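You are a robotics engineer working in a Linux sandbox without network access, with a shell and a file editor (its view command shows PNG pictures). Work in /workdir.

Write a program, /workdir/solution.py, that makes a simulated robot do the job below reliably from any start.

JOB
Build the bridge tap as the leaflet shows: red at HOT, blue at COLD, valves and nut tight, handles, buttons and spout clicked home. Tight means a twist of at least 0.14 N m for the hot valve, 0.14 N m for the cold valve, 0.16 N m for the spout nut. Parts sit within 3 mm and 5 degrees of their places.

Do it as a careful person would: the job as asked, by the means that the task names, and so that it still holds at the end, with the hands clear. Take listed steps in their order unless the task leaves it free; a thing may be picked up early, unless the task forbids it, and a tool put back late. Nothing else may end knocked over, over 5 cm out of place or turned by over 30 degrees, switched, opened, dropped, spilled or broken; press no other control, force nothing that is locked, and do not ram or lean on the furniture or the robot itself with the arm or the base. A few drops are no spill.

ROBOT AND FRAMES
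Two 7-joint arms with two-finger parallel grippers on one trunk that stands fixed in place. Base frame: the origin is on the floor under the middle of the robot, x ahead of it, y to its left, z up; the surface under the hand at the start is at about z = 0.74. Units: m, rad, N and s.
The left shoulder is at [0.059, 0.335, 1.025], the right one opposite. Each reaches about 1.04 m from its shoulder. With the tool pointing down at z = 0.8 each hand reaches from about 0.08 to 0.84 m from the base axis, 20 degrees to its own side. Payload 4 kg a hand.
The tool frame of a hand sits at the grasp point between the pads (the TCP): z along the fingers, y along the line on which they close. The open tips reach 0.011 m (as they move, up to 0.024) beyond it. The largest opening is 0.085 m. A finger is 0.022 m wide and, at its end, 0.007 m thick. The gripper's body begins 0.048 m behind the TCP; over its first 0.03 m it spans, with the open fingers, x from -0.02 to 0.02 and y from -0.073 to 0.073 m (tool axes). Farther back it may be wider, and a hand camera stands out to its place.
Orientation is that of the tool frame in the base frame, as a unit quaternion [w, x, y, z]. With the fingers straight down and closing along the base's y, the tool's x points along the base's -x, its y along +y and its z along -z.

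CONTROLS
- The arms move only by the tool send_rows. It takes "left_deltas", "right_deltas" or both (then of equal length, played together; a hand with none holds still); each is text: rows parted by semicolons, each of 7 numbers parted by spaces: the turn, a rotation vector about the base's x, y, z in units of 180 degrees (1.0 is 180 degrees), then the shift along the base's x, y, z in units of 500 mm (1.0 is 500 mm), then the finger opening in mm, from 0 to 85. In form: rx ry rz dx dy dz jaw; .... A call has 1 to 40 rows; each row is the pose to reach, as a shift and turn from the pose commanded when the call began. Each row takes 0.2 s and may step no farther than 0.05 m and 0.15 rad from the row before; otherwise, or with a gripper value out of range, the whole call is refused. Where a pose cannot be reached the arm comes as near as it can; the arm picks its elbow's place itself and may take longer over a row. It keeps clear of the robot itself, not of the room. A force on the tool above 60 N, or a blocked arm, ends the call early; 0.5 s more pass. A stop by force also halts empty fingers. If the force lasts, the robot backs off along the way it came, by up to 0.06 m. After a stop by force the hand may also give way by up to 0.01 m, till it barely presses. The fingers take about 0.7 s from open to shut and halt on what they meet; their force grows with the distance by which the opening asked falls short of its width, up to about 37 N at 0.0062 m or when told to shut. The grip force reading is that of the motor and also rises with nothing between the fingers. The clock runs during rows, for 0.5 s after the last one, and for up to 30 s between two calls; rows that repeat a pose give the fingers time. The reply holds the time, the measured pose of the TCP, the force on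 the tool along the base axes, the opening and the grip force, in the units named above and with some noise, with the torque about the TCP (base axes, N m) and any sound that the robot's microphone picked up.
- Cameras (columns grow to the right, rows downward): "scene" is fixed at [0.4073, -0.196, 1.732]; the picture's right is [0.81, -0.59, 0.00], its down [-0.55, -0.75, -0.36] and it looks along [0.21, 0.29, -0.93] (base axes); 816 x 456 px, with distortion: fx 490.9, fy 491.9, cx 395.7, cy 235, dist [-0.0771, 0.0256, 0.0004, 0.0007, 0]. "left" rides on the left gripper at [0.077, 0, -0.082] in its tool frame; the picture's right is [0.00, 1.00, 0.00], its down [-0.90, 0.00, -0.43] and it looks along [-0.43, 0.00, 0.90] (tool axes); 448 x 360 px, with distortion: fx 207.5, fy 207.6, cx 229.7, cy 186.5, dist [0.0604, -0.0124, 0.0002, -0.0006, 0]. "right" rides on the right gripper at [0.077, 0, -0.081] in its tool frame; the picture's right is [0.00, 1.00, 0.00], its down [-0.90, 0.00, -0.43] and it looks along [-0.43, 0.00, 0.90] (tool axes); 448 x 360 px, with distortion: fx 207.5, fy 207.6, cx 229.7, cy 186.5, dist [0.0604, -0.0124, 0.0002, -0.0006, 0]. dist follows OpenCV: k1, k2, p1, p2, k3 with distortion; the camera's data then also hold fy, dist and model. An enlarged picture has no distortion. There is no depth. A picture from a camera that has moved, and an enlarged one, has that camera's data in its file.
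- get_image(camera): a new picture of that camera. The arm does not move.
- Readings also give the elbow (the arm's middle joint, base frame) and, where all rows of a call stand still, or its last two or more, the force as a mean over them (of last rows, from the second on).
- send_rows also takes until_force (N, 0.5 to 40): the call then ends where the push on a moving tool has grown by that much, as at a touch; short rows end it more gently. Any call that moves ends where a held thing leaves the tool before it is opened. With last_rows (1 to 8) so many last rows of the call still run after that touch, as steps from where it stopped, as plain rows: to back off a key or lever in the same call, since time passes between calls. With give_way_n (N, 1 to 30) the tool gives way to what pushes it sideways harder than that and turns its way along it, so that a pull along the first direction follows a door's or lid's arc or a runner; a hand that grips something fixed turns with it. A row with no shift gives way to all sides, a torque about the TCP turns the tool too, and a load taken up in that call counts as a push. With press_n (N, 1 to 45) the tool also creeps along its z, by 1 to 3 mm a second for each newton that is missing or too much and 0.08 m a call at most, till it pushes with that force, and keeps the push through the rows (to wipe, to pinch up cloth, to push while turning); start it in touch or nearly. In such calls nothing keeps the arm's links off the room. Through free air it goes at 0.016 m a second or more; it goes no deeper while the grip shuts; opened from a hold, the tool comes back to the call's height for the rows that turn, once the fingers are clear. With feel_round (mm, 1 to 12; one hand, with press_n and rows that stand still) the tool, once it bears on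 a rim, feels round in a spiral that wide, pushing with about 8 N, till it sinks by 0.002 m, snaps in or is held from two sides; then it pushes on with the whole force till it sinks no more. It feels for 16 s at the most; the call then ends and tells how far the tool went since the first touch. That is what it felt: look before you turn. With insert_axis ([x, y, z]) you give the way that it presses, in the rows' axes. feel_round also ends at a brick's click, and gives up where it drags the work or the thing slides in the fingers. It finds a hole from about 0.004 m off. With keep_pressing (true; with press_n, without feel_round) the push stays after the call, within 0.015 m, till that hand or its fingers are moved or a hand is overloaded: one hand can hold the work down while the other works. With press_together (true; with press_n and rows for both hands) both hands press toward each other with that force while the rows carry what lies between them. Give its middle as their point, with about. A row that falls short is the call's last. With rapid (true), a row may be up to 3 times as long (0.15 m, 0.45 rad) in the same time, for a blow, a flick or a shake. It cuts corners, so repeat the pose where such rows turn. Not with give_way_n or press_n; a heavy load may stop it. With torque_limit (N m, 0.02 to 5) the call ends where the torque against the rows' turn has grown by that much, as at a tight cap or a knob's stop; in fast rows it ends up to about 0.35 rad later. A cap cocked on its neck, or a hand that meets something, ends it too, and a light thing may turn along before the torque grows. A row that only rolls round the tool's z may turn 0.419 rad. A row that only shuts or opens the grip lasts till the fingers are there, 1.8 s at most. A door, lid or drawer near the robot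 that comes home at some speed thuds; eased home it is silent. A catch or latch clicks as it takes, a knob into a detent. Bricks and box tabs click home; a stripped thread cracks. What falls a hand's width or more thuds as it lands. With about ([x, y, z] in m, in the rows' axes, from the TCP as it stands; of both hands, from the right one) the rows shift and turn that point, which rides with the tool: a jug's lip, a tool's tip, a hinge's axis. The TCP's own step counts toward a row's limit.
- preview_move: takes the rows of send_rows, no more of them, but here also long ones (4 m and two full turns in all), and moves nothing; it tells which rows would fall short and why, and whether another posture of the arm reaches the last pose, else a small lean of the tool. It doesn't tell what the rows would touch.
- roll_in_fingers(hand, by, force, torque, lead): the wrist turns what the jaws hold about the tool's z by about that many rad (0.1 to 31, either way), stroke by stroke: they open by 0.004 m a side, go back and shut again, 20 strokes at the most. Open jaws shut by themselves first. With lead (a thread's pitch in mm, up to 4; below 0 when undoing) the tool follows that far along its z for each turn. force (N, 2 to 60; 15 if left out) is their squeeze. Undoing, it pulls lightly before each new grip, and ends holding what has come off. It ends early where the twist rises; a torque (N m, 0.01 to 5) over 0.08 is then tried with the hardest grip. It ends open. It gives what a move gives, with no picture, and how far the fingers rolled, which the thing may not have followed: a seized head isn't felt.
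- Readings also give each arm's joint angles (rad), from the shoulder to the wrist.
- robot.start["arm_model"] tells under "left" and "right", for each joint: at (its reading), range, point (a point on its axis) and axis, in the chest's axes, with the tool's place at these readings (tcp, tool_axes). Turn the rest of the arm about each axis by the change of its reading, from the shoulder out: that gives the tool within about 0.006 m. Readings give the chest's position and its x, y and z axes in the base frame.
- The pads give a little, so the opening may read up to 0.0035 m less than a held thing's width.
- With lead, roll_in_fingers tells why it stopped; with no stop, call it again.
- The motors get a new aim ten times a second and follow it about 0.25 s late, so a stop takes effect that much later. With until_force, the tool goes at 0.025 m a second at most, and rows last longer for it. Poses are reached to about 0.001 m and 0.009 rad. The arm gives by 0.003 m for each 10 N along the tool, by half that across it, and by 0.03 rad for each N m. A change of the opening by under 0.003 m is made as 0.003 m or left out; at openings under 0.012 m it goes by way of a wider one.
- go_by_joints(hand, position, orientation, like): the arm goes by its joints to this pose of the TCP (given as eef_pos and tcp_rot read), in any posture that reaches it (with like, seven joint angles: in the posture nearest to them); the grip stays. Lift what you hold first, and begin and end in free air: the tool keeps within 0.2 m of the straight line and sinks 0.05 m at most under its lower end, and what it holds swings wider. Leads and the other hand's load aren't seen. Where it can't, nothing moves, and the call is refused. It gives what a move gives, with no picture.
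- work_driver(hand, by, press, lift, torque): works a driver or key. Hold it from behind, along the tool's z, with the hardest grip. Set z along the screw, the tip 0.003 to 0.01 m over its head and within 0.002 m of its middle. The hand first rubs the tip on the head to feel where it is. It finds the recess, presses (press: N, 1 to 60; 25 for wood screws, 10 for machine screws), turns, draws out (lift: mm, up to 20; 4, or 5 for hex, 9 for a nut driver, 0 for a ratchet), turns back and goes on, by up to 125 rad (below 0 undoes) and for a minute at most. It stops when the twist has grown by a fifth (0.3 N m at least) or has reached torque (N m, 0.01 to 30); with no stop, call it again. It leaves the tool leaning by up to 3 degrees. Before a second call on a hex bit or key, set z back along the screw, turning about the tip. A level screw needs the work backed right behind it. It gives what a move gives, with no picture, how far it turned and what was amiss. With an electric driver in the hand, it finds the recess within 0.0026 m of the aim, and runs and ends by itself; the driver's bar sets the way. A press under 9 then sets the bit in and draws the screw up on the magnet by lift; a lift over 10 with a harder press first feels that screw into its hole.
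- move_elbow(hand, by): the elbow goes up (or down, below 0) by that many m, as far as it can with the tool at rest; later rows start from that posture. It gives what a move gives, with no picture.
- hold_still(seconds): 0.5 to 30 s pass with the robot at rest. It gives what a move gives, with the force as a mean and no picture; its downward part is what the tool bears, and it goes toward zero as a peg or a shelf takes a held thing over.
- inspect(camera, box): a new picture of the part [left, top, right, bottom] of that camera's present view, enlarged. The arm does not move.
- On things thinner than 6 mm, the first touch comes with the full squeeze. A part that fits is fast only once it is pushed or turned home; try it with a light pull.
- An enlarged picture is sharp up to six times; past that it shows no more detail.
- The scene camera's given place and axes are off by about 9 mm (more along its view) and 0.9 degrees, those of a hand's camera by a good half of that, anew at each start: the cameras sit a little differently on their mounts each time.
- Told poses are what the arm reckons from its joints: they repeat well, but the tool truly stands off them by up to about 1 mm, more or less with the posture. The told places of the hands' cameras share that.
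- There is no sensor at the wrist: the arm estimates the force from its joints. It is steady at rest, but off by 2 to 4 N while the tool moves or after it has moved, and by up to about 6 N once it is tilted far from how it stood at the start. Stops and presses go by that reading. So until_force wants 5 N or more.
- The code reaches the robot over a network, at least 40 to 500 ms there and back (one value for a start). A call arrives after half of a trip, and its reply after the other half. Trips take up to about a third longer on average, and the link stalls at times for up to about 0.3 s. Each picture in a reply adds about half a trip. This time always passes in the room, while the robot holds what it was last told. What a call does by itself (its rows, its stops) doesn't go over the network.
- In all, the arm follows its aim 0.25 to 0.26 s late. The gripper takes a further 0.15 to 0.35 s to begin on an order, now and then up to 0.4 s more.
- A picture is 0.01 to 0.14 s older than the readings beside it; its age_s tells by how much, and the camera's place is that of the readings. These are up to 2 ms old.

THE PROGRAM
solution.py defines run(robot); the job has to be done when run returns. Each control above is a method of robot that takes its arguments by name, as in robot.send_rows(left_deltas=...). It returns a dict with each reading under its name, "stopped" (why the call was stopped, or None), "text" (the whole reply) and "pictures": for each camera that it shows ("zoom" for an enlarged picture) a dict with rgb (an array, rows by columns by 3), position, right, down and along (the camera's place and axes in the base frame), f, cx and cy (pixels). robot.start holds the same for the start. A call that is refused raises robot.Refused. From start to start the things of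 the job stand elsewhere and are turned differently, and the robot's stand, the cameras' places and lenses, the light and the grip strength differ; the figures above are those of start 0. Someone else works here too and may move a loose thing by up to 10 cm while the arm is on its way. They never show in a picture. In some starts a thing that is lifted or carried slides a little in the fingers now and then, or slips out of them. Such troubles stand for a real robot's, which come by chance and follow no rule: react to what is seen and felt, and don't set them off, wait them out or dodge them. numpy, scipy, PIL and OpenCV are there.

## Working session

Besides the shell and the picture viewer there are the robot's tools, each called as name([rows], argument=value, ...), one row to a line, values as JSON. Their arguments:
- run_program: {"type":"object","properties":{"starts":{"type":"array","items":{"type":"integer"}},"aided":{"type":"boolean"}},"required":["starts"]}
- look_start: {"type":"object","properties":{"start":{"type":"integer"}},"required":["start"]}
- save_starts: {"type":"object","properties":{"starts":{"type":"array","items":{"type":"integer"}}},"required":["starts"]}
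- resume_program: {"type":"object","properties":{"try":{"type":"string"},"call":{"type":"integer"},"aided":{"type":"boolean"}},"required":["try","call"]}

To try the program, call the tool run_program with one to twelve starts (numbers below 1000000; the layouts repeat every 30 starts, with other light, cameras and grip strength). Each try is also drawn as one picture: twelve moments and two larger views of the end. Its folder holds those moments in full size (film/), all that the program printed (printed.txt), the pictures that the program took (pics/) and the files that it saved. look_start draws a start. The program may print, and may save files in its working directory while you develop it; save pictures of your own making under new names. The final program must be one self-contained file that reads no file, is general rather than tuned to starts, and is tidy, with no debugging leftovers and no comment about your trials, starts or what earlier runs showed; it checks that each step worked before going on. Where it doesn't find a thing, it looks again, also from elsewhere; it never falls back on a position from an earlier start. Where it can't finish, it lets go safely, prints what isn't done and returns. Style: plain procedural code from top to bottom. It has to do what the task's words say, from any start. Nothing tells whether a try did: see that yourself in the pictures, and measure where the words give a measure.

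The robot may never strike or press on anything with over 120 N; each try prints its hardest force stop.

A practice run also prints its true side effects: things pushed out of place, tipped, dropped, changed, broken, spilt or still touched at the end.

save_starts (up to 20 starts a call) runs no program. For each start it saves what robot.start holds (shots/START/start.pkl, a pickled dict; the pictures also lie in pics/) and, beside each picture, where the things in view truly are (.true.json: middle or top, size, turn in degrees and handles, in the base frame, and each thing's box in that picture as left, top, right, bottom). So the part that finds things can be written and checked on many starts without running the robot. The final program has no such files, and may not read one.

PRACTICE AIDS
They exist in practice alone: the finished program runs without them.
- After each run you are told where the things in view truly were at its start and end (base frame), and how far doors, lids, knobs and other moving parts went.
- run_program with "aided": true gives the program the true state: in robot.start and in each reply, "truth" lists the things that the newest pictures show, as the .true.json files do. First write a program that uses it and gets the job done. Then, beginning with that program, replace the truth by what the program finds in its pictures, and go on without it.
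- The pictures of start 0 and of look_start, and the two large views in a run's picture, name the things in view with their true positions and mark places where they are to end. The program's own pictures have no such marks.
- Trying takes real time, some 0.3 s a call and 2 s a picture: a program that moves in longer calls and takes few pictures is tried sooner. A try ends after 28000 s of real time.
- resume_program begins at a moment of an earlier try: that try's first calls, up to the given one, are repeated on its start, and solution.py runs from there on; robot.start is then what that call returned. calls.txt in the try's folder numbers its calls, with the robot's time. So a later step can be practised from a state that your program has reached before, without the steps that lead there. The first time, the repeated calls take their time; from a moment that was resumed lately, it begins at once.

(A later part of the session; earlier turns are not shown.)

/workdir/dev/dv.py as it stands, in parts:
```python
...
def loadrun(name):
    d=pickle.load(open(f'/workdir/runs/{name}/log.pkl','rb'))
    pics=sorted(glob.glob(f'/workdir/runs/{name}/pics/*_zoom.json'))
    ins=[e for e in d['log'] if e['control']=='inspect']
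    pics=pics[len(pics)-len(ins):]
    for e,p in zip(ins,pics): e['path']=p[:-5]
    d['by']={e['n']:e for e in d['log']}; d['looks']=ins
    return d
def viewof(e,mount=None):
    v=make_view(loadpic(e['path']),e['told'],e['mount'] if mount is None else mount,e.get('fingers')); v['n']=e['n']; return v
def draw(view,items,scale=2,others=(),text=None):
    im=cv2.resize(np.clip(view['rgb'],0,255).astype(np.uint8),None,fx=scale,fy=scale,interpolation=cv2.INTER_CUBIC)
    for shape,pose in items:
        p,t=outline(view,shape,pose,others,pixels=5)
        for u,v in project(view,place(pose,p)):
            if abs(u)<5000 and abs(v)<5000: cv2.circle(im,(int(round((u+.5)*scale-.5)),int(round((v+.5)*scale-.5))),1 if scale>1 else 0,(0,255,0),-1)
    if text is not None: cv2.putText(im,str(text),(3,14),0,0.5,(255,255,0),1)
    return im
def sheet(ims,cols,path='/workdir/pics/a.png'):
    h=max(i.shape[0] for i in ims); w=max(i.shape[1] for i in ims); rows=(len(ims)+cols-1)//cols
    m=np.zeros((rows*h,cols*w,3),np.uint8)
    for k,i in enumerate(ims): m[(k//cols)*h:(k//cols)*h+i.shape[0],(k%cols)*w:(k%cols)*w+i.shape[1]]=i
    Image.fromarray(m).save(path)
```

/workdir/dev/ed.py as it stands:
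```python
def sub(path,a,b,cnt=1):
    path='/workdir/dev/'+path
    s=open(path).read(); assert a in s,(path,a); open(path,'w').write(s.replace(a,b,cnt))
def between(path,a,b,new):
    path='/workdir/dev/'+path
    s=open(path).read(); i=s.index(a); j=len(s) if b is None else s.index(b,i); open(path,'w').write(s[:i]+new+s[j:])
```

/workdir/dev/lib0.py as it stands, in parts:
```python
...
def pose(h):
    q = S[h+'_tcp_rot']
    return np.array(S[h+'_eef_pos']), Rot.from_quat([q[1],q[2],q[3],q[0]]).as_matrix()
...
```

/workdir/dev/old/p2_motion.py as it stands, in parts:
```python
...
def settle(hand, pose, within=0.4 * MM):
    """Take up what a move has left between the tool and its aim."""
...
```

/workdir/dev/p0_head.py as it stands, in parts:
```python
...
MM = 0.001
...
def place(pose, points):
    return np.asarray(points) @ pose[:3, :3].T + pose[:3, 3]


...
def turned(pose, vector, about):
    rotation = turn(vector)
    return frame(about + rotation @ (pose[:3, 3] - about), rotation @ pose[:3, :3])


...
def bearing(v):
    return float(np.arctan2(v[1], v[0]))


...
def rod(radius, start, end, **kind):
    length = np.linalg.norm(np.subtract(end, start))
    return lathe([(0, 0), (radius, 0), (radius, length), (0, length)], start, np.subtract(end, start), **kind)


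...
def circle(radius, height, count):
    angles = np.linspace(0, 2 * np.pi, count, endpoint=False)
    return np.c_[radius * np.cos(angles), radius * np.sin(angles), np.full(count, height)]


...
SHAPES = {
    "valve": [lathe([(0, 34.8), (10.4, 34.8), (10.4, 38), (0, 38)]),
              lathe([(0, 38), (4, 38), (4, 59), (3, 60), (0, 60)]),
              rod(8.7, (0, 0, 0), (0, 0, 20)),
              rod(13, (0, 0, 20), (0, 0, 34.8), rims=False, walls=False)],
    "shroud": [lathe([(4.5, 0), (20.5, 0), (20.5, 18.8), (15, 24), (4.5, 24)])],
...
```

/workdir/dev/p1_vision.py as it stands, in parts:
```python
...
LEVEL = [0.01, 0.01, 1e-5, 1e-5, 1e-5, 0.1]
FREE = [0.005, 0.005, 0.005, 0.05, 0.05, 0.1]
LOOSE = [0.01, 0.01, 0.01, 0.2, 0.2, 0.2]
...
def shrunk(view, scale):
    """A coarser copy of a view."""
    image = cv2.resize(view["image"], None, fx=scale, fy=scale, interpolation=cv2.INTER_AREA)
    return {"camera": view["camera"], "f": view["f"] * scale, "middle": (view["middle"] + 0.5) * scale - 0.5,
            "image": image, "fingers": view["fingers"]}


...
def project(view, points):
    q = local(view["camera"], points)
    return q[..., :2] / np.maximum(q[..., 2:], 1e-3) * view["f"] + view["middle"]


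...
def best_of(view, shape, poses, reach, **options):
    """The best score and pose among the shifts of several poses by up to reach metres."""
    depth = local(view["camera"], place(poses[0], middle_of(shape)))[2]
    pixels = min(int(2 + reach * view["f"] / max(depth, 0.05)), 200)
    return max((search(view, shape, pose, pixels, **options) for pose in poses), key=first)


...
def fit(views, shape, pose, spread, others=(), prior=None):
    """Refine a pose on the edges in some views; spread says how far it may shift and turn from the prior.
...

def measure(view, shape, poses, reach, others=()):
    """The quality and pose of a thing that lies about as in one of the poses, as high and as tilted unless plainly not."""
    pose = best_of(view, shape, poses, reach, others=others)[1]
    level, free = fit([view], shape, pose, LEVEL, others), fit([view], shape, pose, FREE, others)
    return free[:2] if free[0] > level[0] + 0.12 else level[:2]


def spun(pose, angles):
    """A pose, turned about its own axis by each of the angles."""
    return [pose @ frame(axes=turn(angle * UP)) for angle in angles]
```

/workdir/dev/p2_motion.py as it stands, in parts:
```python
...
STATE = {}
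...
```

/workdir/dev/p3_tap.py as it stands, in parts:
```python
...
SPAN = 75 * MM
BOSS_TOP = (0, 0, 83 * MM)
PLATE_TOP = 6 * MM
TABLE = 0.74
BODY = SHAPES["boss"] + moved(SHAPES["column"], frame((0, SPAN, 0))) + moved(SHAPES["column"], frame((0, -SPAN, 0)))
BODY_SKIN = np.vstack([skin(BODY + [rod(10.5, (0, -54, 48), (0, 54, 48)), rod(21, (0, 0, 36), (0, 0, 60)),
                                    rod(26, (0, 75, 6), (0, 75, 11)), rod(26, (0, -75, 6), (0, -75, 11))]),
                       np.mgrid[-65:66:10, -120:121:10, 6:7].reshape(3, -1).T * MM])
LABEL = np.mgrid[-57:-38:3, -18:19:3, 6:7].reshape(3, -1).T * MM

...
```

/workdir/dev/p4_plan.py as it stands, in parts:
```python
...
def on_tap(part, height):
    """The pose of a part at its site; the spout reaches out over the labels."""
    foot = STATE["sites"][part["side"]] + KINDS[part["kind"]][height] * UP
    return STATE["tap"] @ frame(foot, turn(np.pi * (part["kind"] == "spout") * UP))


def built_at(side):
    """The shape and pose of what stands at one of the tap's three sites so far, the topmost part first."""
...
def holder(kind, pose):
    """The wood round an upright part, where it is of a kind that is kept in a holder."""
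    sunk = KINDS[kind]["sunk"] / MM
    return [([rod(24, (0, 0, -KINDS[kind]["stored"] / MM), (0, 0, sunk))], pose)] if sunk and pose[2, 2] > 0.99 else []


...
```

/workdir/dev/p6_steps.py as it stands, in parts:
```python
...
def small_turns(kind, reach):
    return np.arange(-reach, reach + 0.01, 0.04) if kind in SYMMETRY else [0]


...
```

View /workdir/pics/a.png

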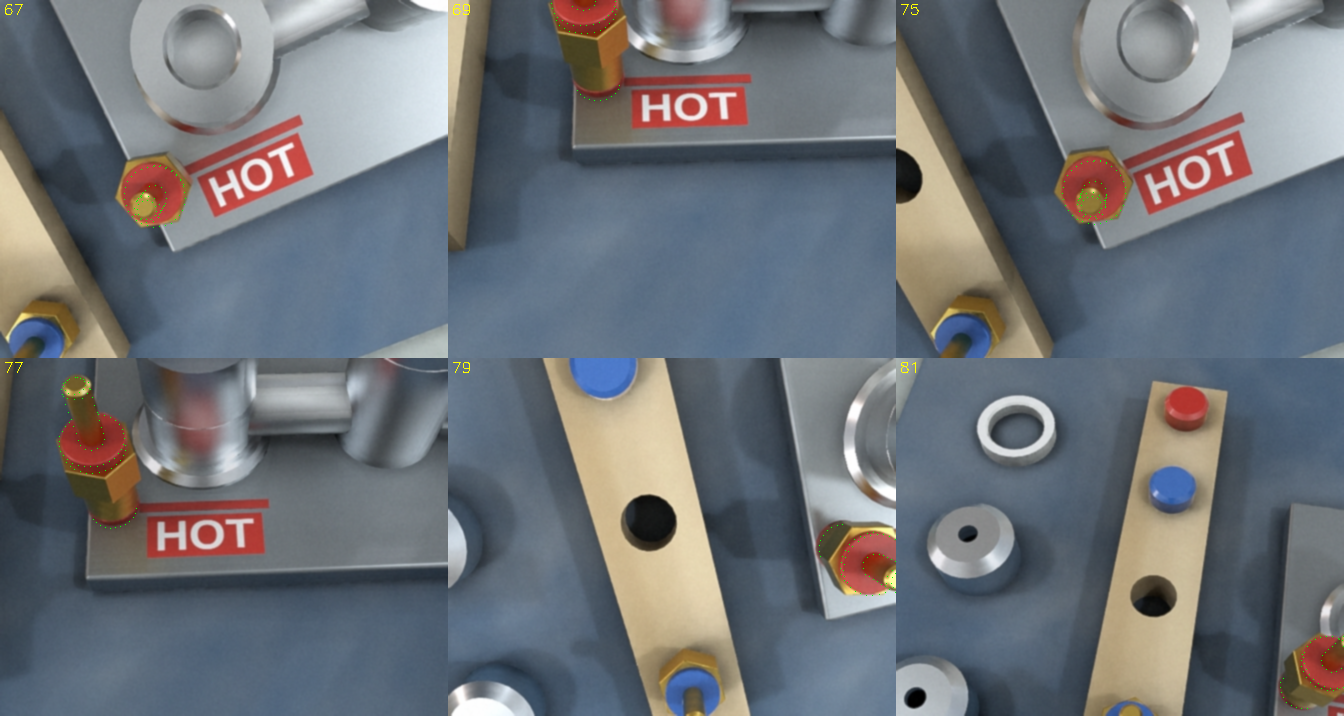

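```bash
cd /workdir; grep -n "PART 10" -A45 runs/017_start8/printed.txt | cut -c1-200 | head -60; echo; grep -n "PART 10" -A25 runs/017_start9/printed.txt | cut -c1-200;  echo; grep -n "PART 10" -A22 runs/017_start10/printed.txt | cut -c1-200; grep -l "left the tool" runs/*/printed.txt
```

```text
131:PART 10 spout None #357 655s
132-  plan ('right', 'lean 0.80 cam 0.72 tilt 0.79 twist -0.01') cpu 0.3
133-  close_look   #360 661s spout  q 0.80 [ 821.4 -131.4  751.2] tilt 2>95 yaw 87.1 | [0.821, -0.074, 0.828] 0.748 y180.0 t2
134-  sight_held   #365 670s spout  q 0.32 [632.2 -44.4 865.7] tilt 1>-0 yaw 167.9 | [0.578, -0.045, 0.945] 0.867 y-87.0 t1
135-  sight_held   #368 673s spout  q 0.39 [633.  -45.4 865.3] tilt 0>0 yaw 170.7 | [0.579, -0.045, 0.945] 0.867 y-87.0 t1
136-  sight_held   #371 676s spout  q 0.34 [632.6 -45.4 865.5] tilt 0>-0 yaw 169.1 | [0.579, -0.045, 0.945] 0.867 y-87.0 t1
137-  press 6 foot ['0.6'] #376 691s right [0.8109, -0.1311, 0.8146] F [0.2, 0.2, 4.2] w 0.0179
138-  LOST #379 694s spout [ 0.824 -0.075  0.826] ['put_down'] [0.0851, 0.0327]
139-  find_tap     #385 697s site   q 0.79 [666.   -0.3 751.1] tilt 0>-0 yaw -0.2 | [0.666, 0.0, 0.792] 0.751 y-90.0 t0
140-  LOCATE #389 712s spout [ 0.824 -0.075  0.826] found cpu 6 [('0.78', 1), ('0.35', 85), ('0.31', 91), ('0.30', 85), ('0.28', 93), ('0.28', 86), ('0.28', 96), ('0.27', 91)]
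141-  located      #389 712s spout  q 0.78 [ 816.8 -126.8  750.5] tilt 2>-32 yaw 89.1 | [0.821, -0.074, 0.828] 0.748 y180.0 t2
142-  plan ('right', 'lean 0.80 cam 0.72 tilt 0.78 twist -0.02') cpu 0.3
143-  close_look   #391 716s spout  q 0.42 [ 819.9 -130.2  750.5] tilt 2>-33 yaw 94.8 | [0.821, -0.074, 0.828] 0.748 y180.0 t2
144-  LOST #391 716s spout [ 0.82  -0.074  0.828] ['bring'] [0.0851, 0.0334]
145-  LOCATE #395 726s spout [ 0.82  -0.074  0.828] none cpu 5 [('0.33', 92), ('0.32', 92), ('0.31', 77), ('0.28', 87), ('0.27', 90), ('0.25', 91), ('0.25', 87), ('0.25', 93)]
146-  located      #395 726s spout  q 0.33 [ 893.9 -222.4  757.2] tilt 93>61 yaw 151.2 | [0.821, -0.074, 0.828] 0.748 y180.0 t2
147-  CHANGES #399 734s [[0.736, 0.251], [0.756, 0.17], [0.854, -0.051], [0.657, 0.222], [0.703, 0.17], [0.669, 0.071], [0.583, 0.223], [0.667, -0.01], [0.67, -0.091], [0.418, 0.528], [0.679, -0.296],
148-  LOCATE #403 744s spout [ 0.854 -0.051  0.761] none cpu 6 [('0.38', 91), ('0.36', 77), ('0.35', 76), ('0.33', 89), ('0.29', 93), ('0.28', 92), ('0.27', 92), ('0.27', 90)]
149-  located      #403 744s spout  q 0.38 [ 795.2 -128.2  782.8] tilt 92>-5 yaw 84.4 | [0.821, -0.074, 0.828] 0.748 y180.0 t2
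150-  LOCATE #407 759s spout [ 0.67  -0.091  0.761] none cpu 10 [('0.29', 95), ('0.29', 2), ('0.29', 91), ('0.28', 90), ('0.27', 2), ('0.27', 94), ('0.27', 97), ('0.26', 92)]
151-  located      #407 759s spout  q 0.29 [764.6  35.9 760.2] tilt 96>180 yaw -90.1 | [0.821, -0.074, 0.828] 0.748 y180.0 t2
152-  LOCATE #411 776s spout [ 0.667 -0.01   0.761] none cpu 11 [('0.39', 84), ('0.35', 88), ('0.33', 100), ('0.31', 92), ('0.29', 96), ('0.28', 90), ('0.28', 97), ('0.27', 96)]
153-  located      #411 776s spout  q 0.39 [765.2 108.8 744.2] tilt 84>176 yaw -93.3 | [0.821, -0.074, 0.828] 0.748 y180.0 t2
154-  LOCATE #416 795s spout [0.669 0.071 0.761] none cpu 10 [('0.33', 3), ('0.31', 2), ('0.26', 4), ('0.23', 1), ('0.22', 4), ('0.22', 0), ('0.20', 3), ('0.18', 4)]
155-  located      #416 795s spout  q 0.33 [637.4 130.4 735.1] tilt 3>-148 yaw 8.9 | [0.821, -0.074, 0.828] 0.748 y180.0 t2
156-  LOCATE #420 806s spout [0.756 0.17  0.761] none cpu 5 [('0.36', 11), ('0.35', 3), ('0.34', 1), ('0.32', 7), ('0.31', 3), ('0.31', 8), ('0.30', 3), ('0.26', 9)]
157-  located      #420 806s spout  q 0.36 [633.8 168.8 743.8] tilt 11>-2 yaw 0.3 | [0.821, -0.074, 0.828] 0.748 y180.0 t2
158-  LOCATE #425 819s spout [ 0.679 -0.296  0.761] none cpu 3 [('0.20', 2), ('0.14', 84), ('0.12', 3)]
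159-  located      #425 819s spout  q 0.20 [ 580.7 -345.5  759.4] tilt 3>61 yaw -21.9 | [0.821, -0.074, 0.828] 0.748 y180.0 t2
160-  LOCATE #430 836s spout [0.703 0.17  0.761] none cpu 9 [('0.37', 8), ('0.34', 90), ('0.34', 4), ('0.31', 1), ('0.30', 0), ('0.28', 3), ('0.27', 5), ('0.27', 3)]
161-  located      #430 836s spout  q 0.37 [663.6 169.4 776.1] tilt 9>-176 yaw 0.0 | [0.821, -0.074, 0.828] 0.748 y180.0 t2
162-  LOCATE #433 843s spout [ 0.569 -0.253  0.761] none cpu 2 []
163-  LOCATE #438 857s spout [0.736 0.251 0.761] none cpu 5 [('0.26', 97), ('0.24', 1), ('0.24', 3), ('0.23', 8), ('0.20', 5), ('0.20', 5), ('0.19', 7), ('0.19', 1)]
164-  located      #438 857s spout  q 0.26 [719.5 124.6 763.5] tilt 98>86 yaw 176.4 | [0.821, -0.074, 0.828] 0.748 y180.0 t2
165-  LOCATE #442 867s spout [0.657 0.222 0.761] none cpu 4 [('0.29', 11), ('0.24', 9), ('0.24', 9), ('0.23', 83), ('0.22', 1), ('0.21', 90), ('0.21', 1), ('0.20', 1)]
166-  located      #442 867s spout  q 0.29 [775.1 178.4 756.4] tilt 11>-176 yaw -176.2 | [0.821, -0.074, 0.828] 0.748 y180.0 t2
167-  LOCATE #446 878s spout [0.583 0.223 0.761] none cpu 3 [('0.25', 2), ('0.23', 86)]
168-  located      #446 878s spout  q 0.25 [691.6 191.6 741.4] tilt 3>53 yaw -170.0 | [0.821, -0.074, 0.828] 0.748 y180.0 t2
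169-  LOCATE #450 887s spout [0.418 0.528 0.761] none cpu 3 [('0.14', 87), ('0.13', 92), ('0.12', 89), ('0.12', 0), ('0.12', 1), ('0.11', 3)]
170-  located      #450 887s spout  q 0.14 [452.3 468.8 746.1] tilt 87>-170 yaw 100.1 | [0.821, -0.074, 0.828] 0.748 y180.0 t2
171-  identify     #457 894s spout  q 0.83 [ 820.1 -130.9  752.1] tilt 2>57 yaw 0.0 | [0.821, -0.074, 0.828] 0.748 y180.0 t2
172-  find_turn    #459 897s spout  q 0.79 [ 819.7 -130.   752.1] tilt 2>57 yaw 89.4 | [0.821, -0.074, 0.828] 0.748 y180.0 t2
173-  plan ('right', 'lean 0.80 cam 0.72 tilt 0.77 twist -0.01') cpu 0.3
174-  close_look   #461 900s spout  q 0.83 [ 820.  -131.4  752.8] tilt 2>75 yaw 90.0 | [0.821, -0.074, 0.828] 0.748 y180.0 t2
175-  sight_held   #466 909s spout  q 0.88 [633.5 -43.7 866.9] tilt 0>-0 yaw 179.6 | [0.579, -0.043, 0.943] 0.865 y-91.0 t0
176-  sight_site   #467 909s site   q 0.66 [665.7  -0.3 751.1] tilt 0>-0 yaw -0.2 | [0.666, 0.0, 0.792] 0.751 y-90.0 t0

129:PART 10 spout None #374 689s
130-  plan ('right', 'lean 0.80 cam 0.72 tilt 0.79 twist -0.01') cpu 0.3
131-  close_look   #377 697s spout  q 0.85 [ 820.  -129.6  750.9] tilt 2>89 yaw 86.3 | [0.821, -0.074, 0.828] 0.748 y180.0 t2
132-  sight_held   #382 706s spout  q 0.77 [631.9 -44.5 865.9] tilt 0>-0 yaw -177.5 | [0.578, -0.048, 0.944] 0.865 y-86.0 t0
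133-  sight_site   #383 706s site   q 0.69 [665.2   0.2 750.8] tilt 0>-0 yaw 0.3 | [0.665, 0.0, 0.792] 0.751 y-90.0 t0
134-  sight_held   #385 709s spout  q 0.80 [665.4  -0.1 849.4] tilt 0>0 yaw -179.3 | [0.612, -0.001, 0.927] 0.85 y-89.0 t1
135-  press 8 foot ['62.0'] #388 716s right [0.6684, -0.0096, 0.8748] F [-1.3, -2.4, 5.2] w 0.018
136-  sight_placed #393 724s spout  q 0.77 [662.7   0.8 812.8] tilt 0>-0 yaw -179.5 | [0.609, -0.001, 0.889] 0.809 y-89.0 t2
137-  plan ('right', 'lean 0.70 cam 0.64 tilt 0.70 twist 1.34') cpu 0.5
138-  press 15 foot ['61.6'] #398 734s right [0.6666, -0.0071, 0.8763] F [-1.1, -3.9, 15.7] w 0.018
139-   ! #399 736s ['press', 'press'] {'heard': 'snap'}
140-  press 25 foot ['60.5'] #399 736s right [0.6674, -0.0075, 0.8752] F [-1.8, -4.6, 24.3] w 0.018
141-  sight_placed #404 744s spout  q 0.75 [665.2   0.7 810.8] tilt 0>-0 yaw -179.4 | [0.611, -0.001, 0.889] 0.811 y-89.0 t0
142-END #405 747s +++++++++++

132:PART 10 spout None #357 702s
133-  plan ('right', 'lean 0.80 cam 0.72 tilt 0.79 twist -0.00') cpu 0.3
134-  close_look   #360 709s spout  q 0.74 [ 820.9 -130.5  750.4] tilt 2>89 yaw 86.5 | [0.821, -0.074, 0.828] 0.748 y180.0 t2
135-  sight_held   #365 719s spout  q 0.76 [632.2 -44.5 867. ] tilt 0>-0 yaw 178.5 | [0.579, -0.047, 0.946] 0.868 y-87.0 t0
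136-  sight_site   #366 719s site   q 0.67 [665.9   0.1 751.1] tilt 0>-0 yaw -0.1 | [0.666, 0.0, 0.792] 0.751 y-90.0 t0
137-  sight_held   #368 721s spout  q 0.87 [666.1  -0.2 849.9] tilt 0>-0 yaw -176.3 | [0.612, -0.004, 0.928] 0.851 y-86.0 t0
138-  press 8 foot ['60.9'] #370 727s right [0.6677, -0.0085, 0.8734] F [-0.5, -2.9, 6.6] w 0.018
139-  sight_placed #375 735s spout  q 0.35 [663.3   5.4 813.1] tilt 0>0 yaw -176.9 | [0.609, 0.0, 0.889] 0.809 y-90.0 t2
140-  sight_placed #377 737s spout  q 0.43 [661.   -1.7 813.1] tilt 0>0 yaw -179.8 | [0.609, 0.0, 0.889] 0.809 y-90.0 t2
141-  LOST #377 737s spout [0.612 0.    0.89 ] ['sight_placed'] [0.0852, 0.0852]
142-  LOCATE #381 752s spout [0.612 0.    0.89 ] none cpu 10 [('0.46', 1), ('0.41', 1), ('0.39', 3), ('0.35', 94), ('0.28', 91), ('0.21', 1), ('0.18', 2), ('0.16', 0)]
143-  located      #381 752s spout  q 0.46 [569.5 -10.5 737.9] tilt 1>165 yaw 6.1 | [0.609, 0.0, 0.889] 0.809 y-90.0 t2
144-  CHANGES #385 762s [[0.659, 0.222], [0.661, 0.022], [0.85, -0.132], [0.618, 0.083], [0.599, -0.051], [0.683, -0.189], [0.599, -0.101], [0.583, -0.252], [0.691, -0.289], [0.775, -0.458]]
145-  LOCATE #389 779s spout [ 0.599 -0.051  0.761] none cpu 11 [('0.44', 1), ('0.38', 3), ('0.37', 5), ('0.36', 1), ('0.35', 1), ('0.35', 2), ('0.33', 1), ('0.33', 1)]
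146-  located      #389 779s spout  q 0.44 [662.5  13.4 807.1] tilt 1>-151 yaw 175.0 | [0.609, 0.0, 0.889] 0.809 y-90.0 t2
147-  LOCATE #393 797s spout [0.661 0.022 0.761] none cpu 9 [('0.36', 97), ('0.35', 93), ('0.34', 93), ('0.33', 90), ('0.33', 100), ('0.32', 93), ('0.31', 94), ('0.29', 97)]
148-  located      #393 797s spout  q 0.36 [765.3 -75.2 761.4] tilt 98>-172 yaw 97.4 | [0.609, 0.0, 0.889] 0.809 y-90.0 t2
149-  LOCATE #398 817s spout [0.618 0.083 0.761] none cpu 10 [('0.33', 2), ('0.31', 6), ('0.29', 0), ('0.28', 1), ('0.28', 3), ('0.27', 4), ('0.27', 3), ('0.26', 4)]
150-  located      #398 817s spout  q 0.33 [709.2 128.9 739.5] tilt 2>25 yaw 179.7 | [0.614, -0.022, 0.889] 0.809 y-67.0 t2
151-  LOCATE #403 837s spout [ 0.599 -0.101  0.761] none cpu 9 [('0.33', 89), ('0.27', 82), ('0.25', 3), ('0.25', 92), ('0.24', 89), ('0.24', 90), ('0.23', 90), ('0.23', 78)]
152-  located      #403 837s spout  q 0.33 [665.   40.4 832.5] tilt 89>-170 yaw -80.2 | [0.614, -0.022, 0.889] 0.809 y-67.0 t2
153-  LOCATE #407 853s spout [ 0.683 -0.189  0.761] none cpu 8 [('0.25', 87), ('0.24', 88), ('0.24', 90), ('0.21', 93), ('0.21', 4), ('0.21', 91), ('0.20', 87), ('0.20', 83)]
154-  located      #407 853s spout  q 0.25 [764.9 -97.  762.5] tilt 88>174 yaw -95.7 | [0.614, -0.022, 0.889] 0.809 y-67.0 t2
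runs/017_start5/printed.txt
```

```bash
cd /workdir; cat > dev/t9.py <<'E'
exec(open('/workdir/dev/dv.py').read())
ims=[]
for name,ns in (('017_start8',(360,365,391)),('017_start10',(368,375,377)),('017_start9',(393,404))):
    d=loadrun(name)
    for n in ns:
        e=d['by'][n]; v=viewof(e)
        f=e['fits'][0]
        ims.append(draw(v,[(SHAPES['spout'],f[3])],scale=1,text='%s %d %s %.2f'%(name[-3:],n,f[0],f[2])))
d=loadrun('017_start5'); e=d['by'][77]; v=viewof(e)
im=draw(v,[],scale=1)
for z,c in ((0.757,(0,255,0)),(0.763,(255,255,0))):
    for u,w in project(v,np.array([[0.665+x,y,z] for x in np.arange(-0.065,0.066,0.005) for y in (0.12,)]+[[0.6,y,z] for y in np.arange(-0.12,0.121,0.005)])):
        cv2.circle(im,(int(u),int(w)),1,c,-1)
ims.append(im)
sheet(ims,3)
E
python3 dev/t9.py
```

```text
(no output)
```

View /workdir/pics/a.png

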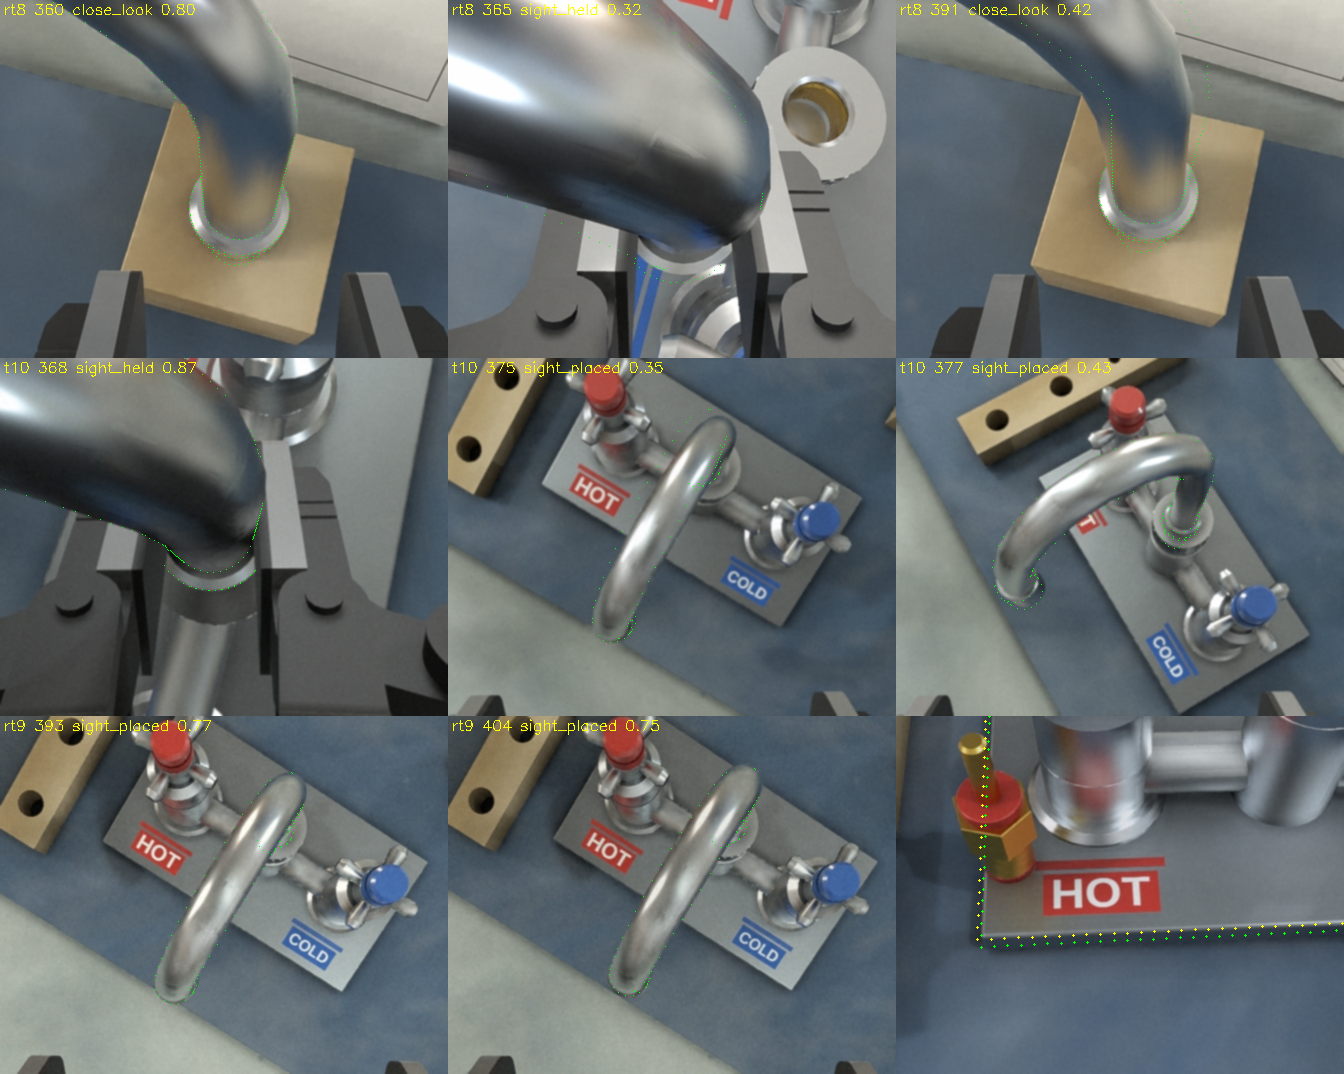

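```bash
cd /workdir
cat > dev/e1.py <<'E'
exec(open('/workdir/dev/ed.py').read())
sub('p3_tap.py','PLATE_TOP = 6 * MM\n','')
sub('p3_tap.py','rod(26, (0, 75, 6), (0, 75, 11)), rod(26, (0, -75, 6), (0, -75, 11))','rod(25, (0, 75, 12), (0, 75, 16)), rod(25, (0, -75, 12), (0, -75, 16))')
sub('p3_tap.py','-120:121:10, 6:7]','-120:121:10, 12:13]')
sub('p3_tap.py','-18:19:3, 6:7]','-18:19:3, 12:13]')
between('p1_vision.py','def measure(view','def spun','''def settle(views, shape, pose, spread, others=(), prior=None):
    """The better quality and pose of a fit made at once and one made by way of coarser copies of the views."""
    prior, eased = pose if prior is None else prior, pose
    for scale in (0.25, 0.5):
        eased = fit([shrunk(view, scale) for view in views], shape, eased, spread, others, prior)[1]
    return max((fit(views, shape, start, spread, others, prior)[:2] for start in (pose, eased)), key=first)


def measure(view, shape, poses, reach, others=()):
    """The quality and pose of a thing that lies about as in one of the poses, as high and as tilted unless plainly not."""
    starts = [best_of(copy, shape, poses, reach, others=others)[1] for copy in (view, shrunk(view, 0.35))]
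    level, free = (max((settle([view], shape, pose, spread, others) for pose in starts), key=first) for spread in (LEVEL, FREE))
    return free if free[0] > level[0] + 0.12 else level


''')
E
python3 dev/e1.py
cat > dev/t9.py <<'E'
exec(open('/workdir/dev/dv.py').read())
def say(pose):
    return "%s tilt %.1f>%.0f yaw %.1f" % ((pose[:3, 3] * 1e3).round(1), np.degrees(np.arccos(np.clip(pose[2, 2], -1, 1))), np.degrees(bearing(pose[:3, 2])) * (abs(pose[2, 2]) < 0.9998), np.degrees(bearing(pose[:3, 0])))
STATE['sites']={"red": (0, SPAN, 0), "blue": (0, -SPAN, 0), None: (0, 0, 0)}
for name in ('017_start8','017_start9','017_start10'):
    d=loadrun(name)
    for e in d['looks']:
        if not e.get('fits'): continue
        tag,kind,q0,p0=e['fits'][0]
        if kind!='spout' or tag not in ('close_look','sight_held','sight_placed'): continue
        v=viewof(e); STATE['tap']=e['tap']; STATE['parts']=e['parts']; part=e['parts'][-1]
        t=time.time()
        if tag=='close_look':
            r=measure(v,SHAPES[kind],[part['pose']],0.015,holder(kind,part['pose']))
        elif tag=='sight_placed':
            r=measure(v,SHAPES[kind],spun(on_tap(part,'rest'),small_turns(kind,0.4)),0.008,[built_at(None)])
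        else:
            ex=v['fingers'][0]@part['held']
            r=settle([v],SHAPES[kind],ex,[0.002]*3+[0.1]*3)
        tr=[x for x in e['truth'] if 'swivel' in x['name']]
        print(name[-3:],e['n'],tag,'old %.2f'%q0,say(p0),'| new %.2f'%r[0],say(r[1]),'| %.1fs'%(time.time()-t),[(x['yaw'],x['tilt']) for x in tr])
E
python3 dev/t9.py
```

```text
rt8 360 close_look old 0.80 [ 821.4 -131.4  751.2] tilt 1.9>95 yaw 87.1 | new 0.81 [ 821.4 -131.4  751.2] tilt 1.9>93 yaw 87.5 | 0.8s [(180.0, 2)]
rt8 365 sight_held old 0.32 [632.2 -44.4 865.7] tilt 0.5>-0 yaw 167.9 | new 0.72 [633.3 -41.3 867.3] tilt 0.9>-0 yaw 177.7 | 0.2s [(-87.0, 1)]
rt8 368 sight_held old 0.39 [633.  -45.4 865.3] tilt 0.2>0 yaw 170.7 | new 0.61 [633.4 -42.2 867. ] tilt 0.4>-0 yaw 178.5 | 0.2s [(-87.0, 1)]
rt8 371 sight_held old 0.34 [632.6 -45.4 865.5] tilt 0.2>-0 yaw 169.1 | new 0.70 [633.3 -42.1 867.9] tilt 0.6>-0 yaw -179.0 | 0.2s [(-87.0, 1)]
rt8 391 close_look old 0.42 [ 819.9 -130.2  750.5] tilt 1.9>-33 yaw 94.8 | new 0.85 [ 820.5 -132.2  751.6] tilt 2.2>78 yaw 89.2 | 0.8s [(180.0, 2)]
rt8 461 close_look old 0.83 [ 820.  -131.4  752.8] tilt 2.2>75 yaw 90.0 | new 0.73 [ 819.8 -131.2  752.1] tilt 2.2>61 yaw 93.1 | 0.7s [(180.0, 2)]
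rt8 466 sight_held old 0.88 [633.5 -43.7 866.9] tilt 0.4>-0 yaw 179.6 | new 0.77 [633.4 -43.7 865.7] tilt 0.2>-0 yaw 177.9 | 0.2s [(-91.0, 0)]
rt8 469 sight_held old 0.85 [666.1  -0.4 850.1] tilt 0.1>0 yaw 179.4 | new 0.88 [666.1  -0.4 849.3] tilt 0.0>0 yaw 179.4 | 0.2s [(-91.0, 0)]
rt8 477 sight_placed old 0.83 [663.3  -1.  813.1] tilt 0.0>-0 yaw -179.9 | new 0.83 [663.3  -1.  813.1] tilt 0.0>-0 yaw -179.9 | 0.7s [(-90.0, 2)]
rt8 488 sight_placed old 0.84 [666.5  -0.9 811.1] tilt 0.0>-0 yaw -179.7 | new 0.84 [665.7  -0.9 813.1] tilt 0.0>-0 yaw -179.6 | 0.7s [(-89.0, 0)]
rt9 377 close_look old 0.85 [ 820.  -129.6  750.9] tilt 1.9>89 yaw 86.3 | new 0.83 [ 820.  -129.6  750.9] tilt 1.9>86 yaw 88.2 | 0.8s [(180.0, 2)]
rt9 382 sight_held old 0.77 [631.9 -44.5 865.9] tilt 0.3>-0 yaw -177.5 | new 0.62 [631.9 -44.9 863.9] tilt 0.7>0 yaw -177.3 | 0.2s [(-86.0, 0)]
rt9 385 sight_held old 0.80 [665.4  -0.1 849.4] tilt 0.3>0 yaw -179.3 | new 0.80 [665.4  -0.1 849.4] tilt 0.3>0 yaw -179.3 | 0.2s [(-89.0, 1)]
rt9 393 sight_placed old 0.77 [662.7   0.8 812.8] tilt 0.0>-0 yaw -179.5 | new 0.77 [662.7   0.8 812.8] tilt 0.0>-0 yaw -179.5 | 0.7s [(-89.0, 2)]
rt9 404 sight_placed old 0.75 [665.2   0.7 810.8] tilt 0.0>-0 yaw -179.4 | new 0.80 [664.    0.5 812.8] tilt 0.0>-0 yaw -179.4 | 0.6s [(-89.0, 0)]
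t10 360 close_look old 0.74 [ 820.9 -130.5  750.4] tilt 2.2>89 yaw 86.5 | new 0.76 [ 820.9 -130.5  750.4] tilt 2.2>87 yaw 87.4 | 0.7s [(180.0, 2)]
t10 365 sight_held old 0.76 [632.2 -44.5 867. ] tilt 0.4>-0 yaw 178.5 | new 0.62 [632.5 -44.8 867. ] tilt 0.4>0 yaw -179.9 | 0.2s [(-87.0, 0)]
t10 368 sight_held old 0.87 [666.1  -0.2 849.9] tilt 0.1>-0 yaw -176.3 | new 0.86 [666.1  -0.2 849.7] tilt 0.2>-0 yaw -179.4 | 0.2s [(-86.0, 0)]
t10 375 sight_placed old 0.35 [663.3   5.4 813.1] tilt 0.0>0 yaw -176.9 | new 0.54 [663.1   2.  813.1] tilt 0.0>-0 yaw -178.7 | 0.7s [(-90.0, 2)]
t10 377 sight_placed old 0.43 [661.   -1.7 813.1] tilt 0.0>0 yaw -179.8 | new 0.57 [662.6  -0.9 813.1] tilt 0.0>-0 yaw -179.7 | 0.7s [(-90.0, 2)]
```

```bash
cd /workdir; cat > dev/t9.py <<'E'
exec(open('/workdir/dev/dv.py').read())
def say(pose):
    return "%s tilt %.1f>%.0f yaw %.1f" % ((pose[:3, 3] * 1e3).round(1), np.degrees(np.arccos(np.clip(pose[2, 2], -1, 1))), np.degrees(bearing(pose[:3, 2])) * (abs(pose[2, 2]) < 0.9998), np.degrees(bearing(pose[:3, 0])))
STATE['sites']={"red": (0, SPAN, 0), "blue": (0, -SPAN, 0), None: (0, 0, 0)}
ims=[]
for name,ns in (('017_start8',(477,488)),('017_start9',(393,404)),('017_start10',(375,377))):
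    d=loadrun(name)
    for n in ns:
        e=d['by'][n]
        v=viewof(e); STATE['tap']=e['tap']; STATE['parts']=e['parts']; part=e['parts'][-1]
        o=[built_at(None)]; shape=SHAPES['spout']
        starts = [best_of(copy, shape, spun(on_tap(part,'rest'),small_turns('spout',0.4)), 0.008, others=o)[1] for copy in (v, shrunk(v, 0.35))]
        for sp in (LEVEL,FREE,LOOSE):
            r=max((settle([v],shape,p,sp,o) for p in starts),key=first)
            print(name[-3:],n,'%.2f'%r[0],say(r[1]))
        if n in (375,377): ims.append(draw(v,[(shape,r[1])],others=o))
sheet(ims,2)
E
python3 dev/t9.py
```

```text
rt8 477 0.83 [663.3  -1.  813.1] tilt 0.0>-0 yaw -179.9
rt8 477 0.83 [665.7  -0.4 813.5] tilt 2.2>-172 yaw -179.9
rt8 477 0.84 [665.1  -0.2 814.7] tilt 1.4>-163 yaw -179.9
rt8 488 0.84 [665.7  -0.9 813.1] tilt 0.0>-0 yaw -179.6
rt8 488 0.83 [664.7  -0.4 813. ] tilt 0.6>-0 yaw -179.7
rt8 488 0.84 [664.4  -0.4 812.4] tilt 0.9>-0 yaw -179.7
rt9 393 0.77 [662.7   0.8 812.8] tilt 0.0>-0 yaw -179.5
rt9 393 0.83 [661.9   2.5 812.7] tilt 0.8>-0 yaw -179.4
rt9 393 0.88 [662.4   2.5 810.8] tilt 0.9>-0 yaw -179.5
rt9 404 0.80 [664.    0.5 812.8] tilt 0.0>-0 yaw -179.4
rt9 404 0.80 [665.5   0.8 810.8] tilt 0.3>-0 yaw -179.4
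rt9 404 0.79 [665.5   0.9 810.7] tilt 0.3>-0 yaw -179.4
t10 375 0.54 [663.1   2.  813.1] tilt 0.0>-0 yaw -178.7
t10 375 0.65 [665.7   4.7 809.5] tilt 3.3>-159 yaw -178.6
t10 375 0.66 [675.6   4.6 815.4] tilt 10.7>-174 yaw -178.7
t10 377 0.57 [662.6  -0.9 813.1] tilt 0.0>-0 yaw -179.7
t10 377 0.59 [660.8  -1.6 809.1] tilt 1.4>38 yaw -179.7
t10 377 0.59 [660.7  -1.5 809. ] tilt 1.5>35 yaw -179.7
```

View /workdir/pics/a.png

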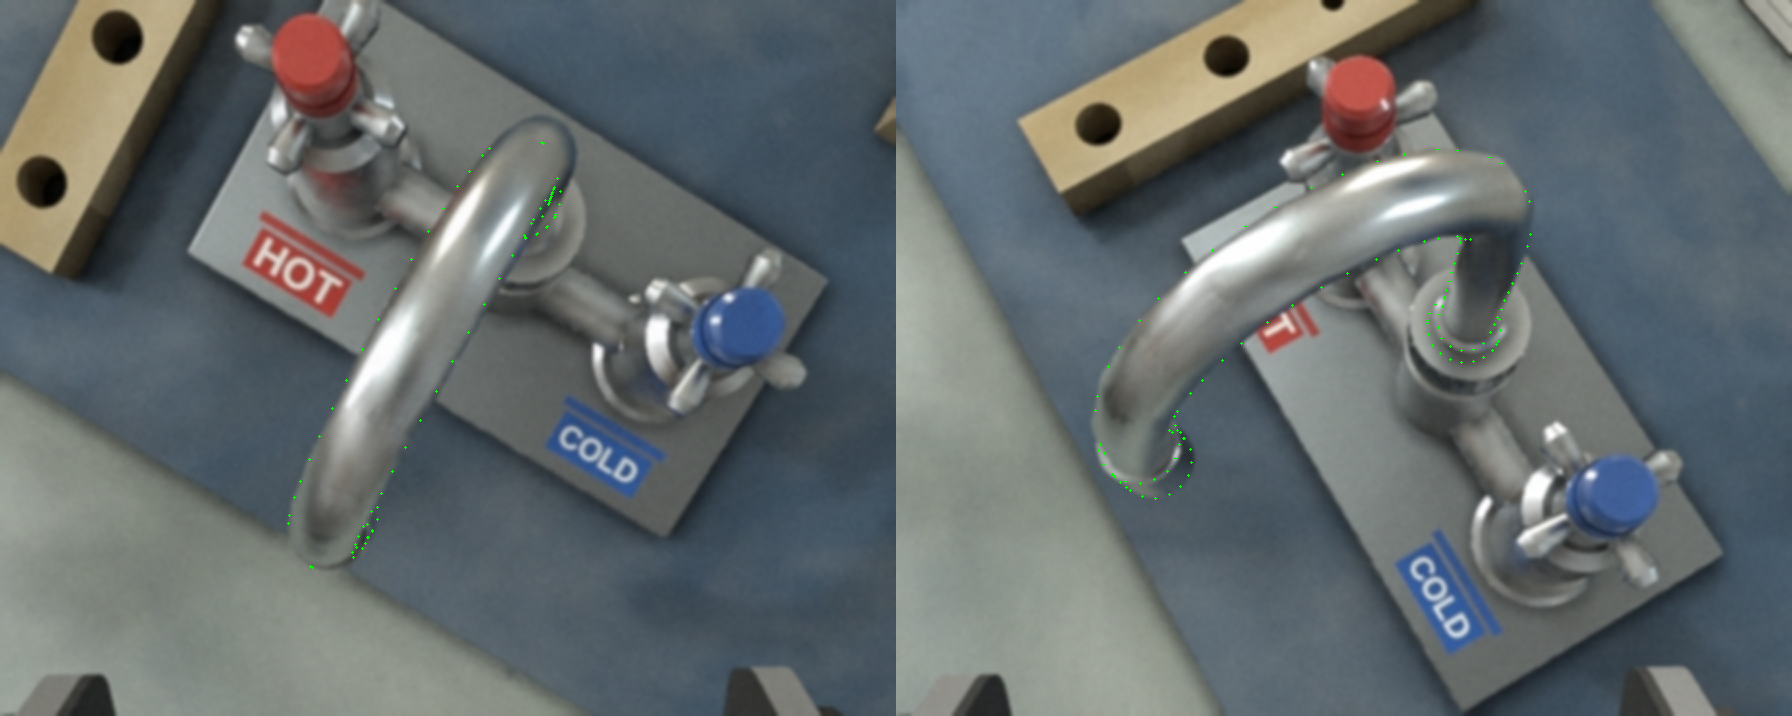

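```bash
cd /workdir; cat > dev/t9.py <<'E'
exec(open('/workdir/dev/dv.py').read())
def say(pose):
    return "%s tilt %.1f>%.0f yaw %.1f" % ((pose[:3, 3] * 1e3).round(1), np.degrees(np.arccos(np.clip(pose[2, 2], -1, 1))), np.degrees(bearing(pose[:3, 2])) * (abs(pose[2, 2]) < 0.99998), np.degrees(bearing(pose[:3, 0])))
STATE['sites']={"red": (0, SPAN, 0), "blue": (0, -SPAN, 0), None: (0, 0, 0)}
d=loadrun('017_start10'); es=[d['by'][n] for n in (375,377)]; vs=[viewof(e) for e in es]
e=es[0];STATE['tap']=e['tap']; STATE['parts']=e['parts']; part=e['parts'][-1]
o=[built_at(None)]; shape=SHAPES['spout']; ex=on_tap(part,'rest'); print(say(ex), [t for t in e['truth'] if 'swivel' in t['name']])
for start in (ex, turned(ex,[0,-0.035,0],place(ex,[0,0,0.02]))):
    for sp in (FREE,LOOSE):
        r=settle(vs,shape,start,sp,o); print('%.2f'%r[0],say(r[1]),[round(fit([v],shape,r[1],[1e-6]*6,o)[0],2) for v in vs])
sheet([draw(v,[(shape,r[1])],others=o) for v in vs],2)
E
python3 dev/t9.py
```

```text
[665.9   0.1 813.1] tilt 0.0>0 yaw 179.9 [{'name': 'swivel spout', 'centre': [0.609, 0.0, 0.889], 'size': [0.025, 0.134, 0.155], 'yaw': -90.0, 'tilt': 2, 'foot_top_z': [0.809, 0.968]}]
0.54 [664.6   0.9 813.4] tilt 0.6>-67 yaw -179.9 [0.66, 0.39]
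0.54 [664.6   0.9 813.4] tilt 0.6>-65 yaw -179.9 [0.65, 0.38]
0.71 [666.    0.5 813. ] tilt 2.1>-174 yaw -179.8 [0.72, 0.71]
0.71 [665.9   0.5 813. ] tilt 2.1>-174 yaw -179.8 [0.71, 0.7]
```

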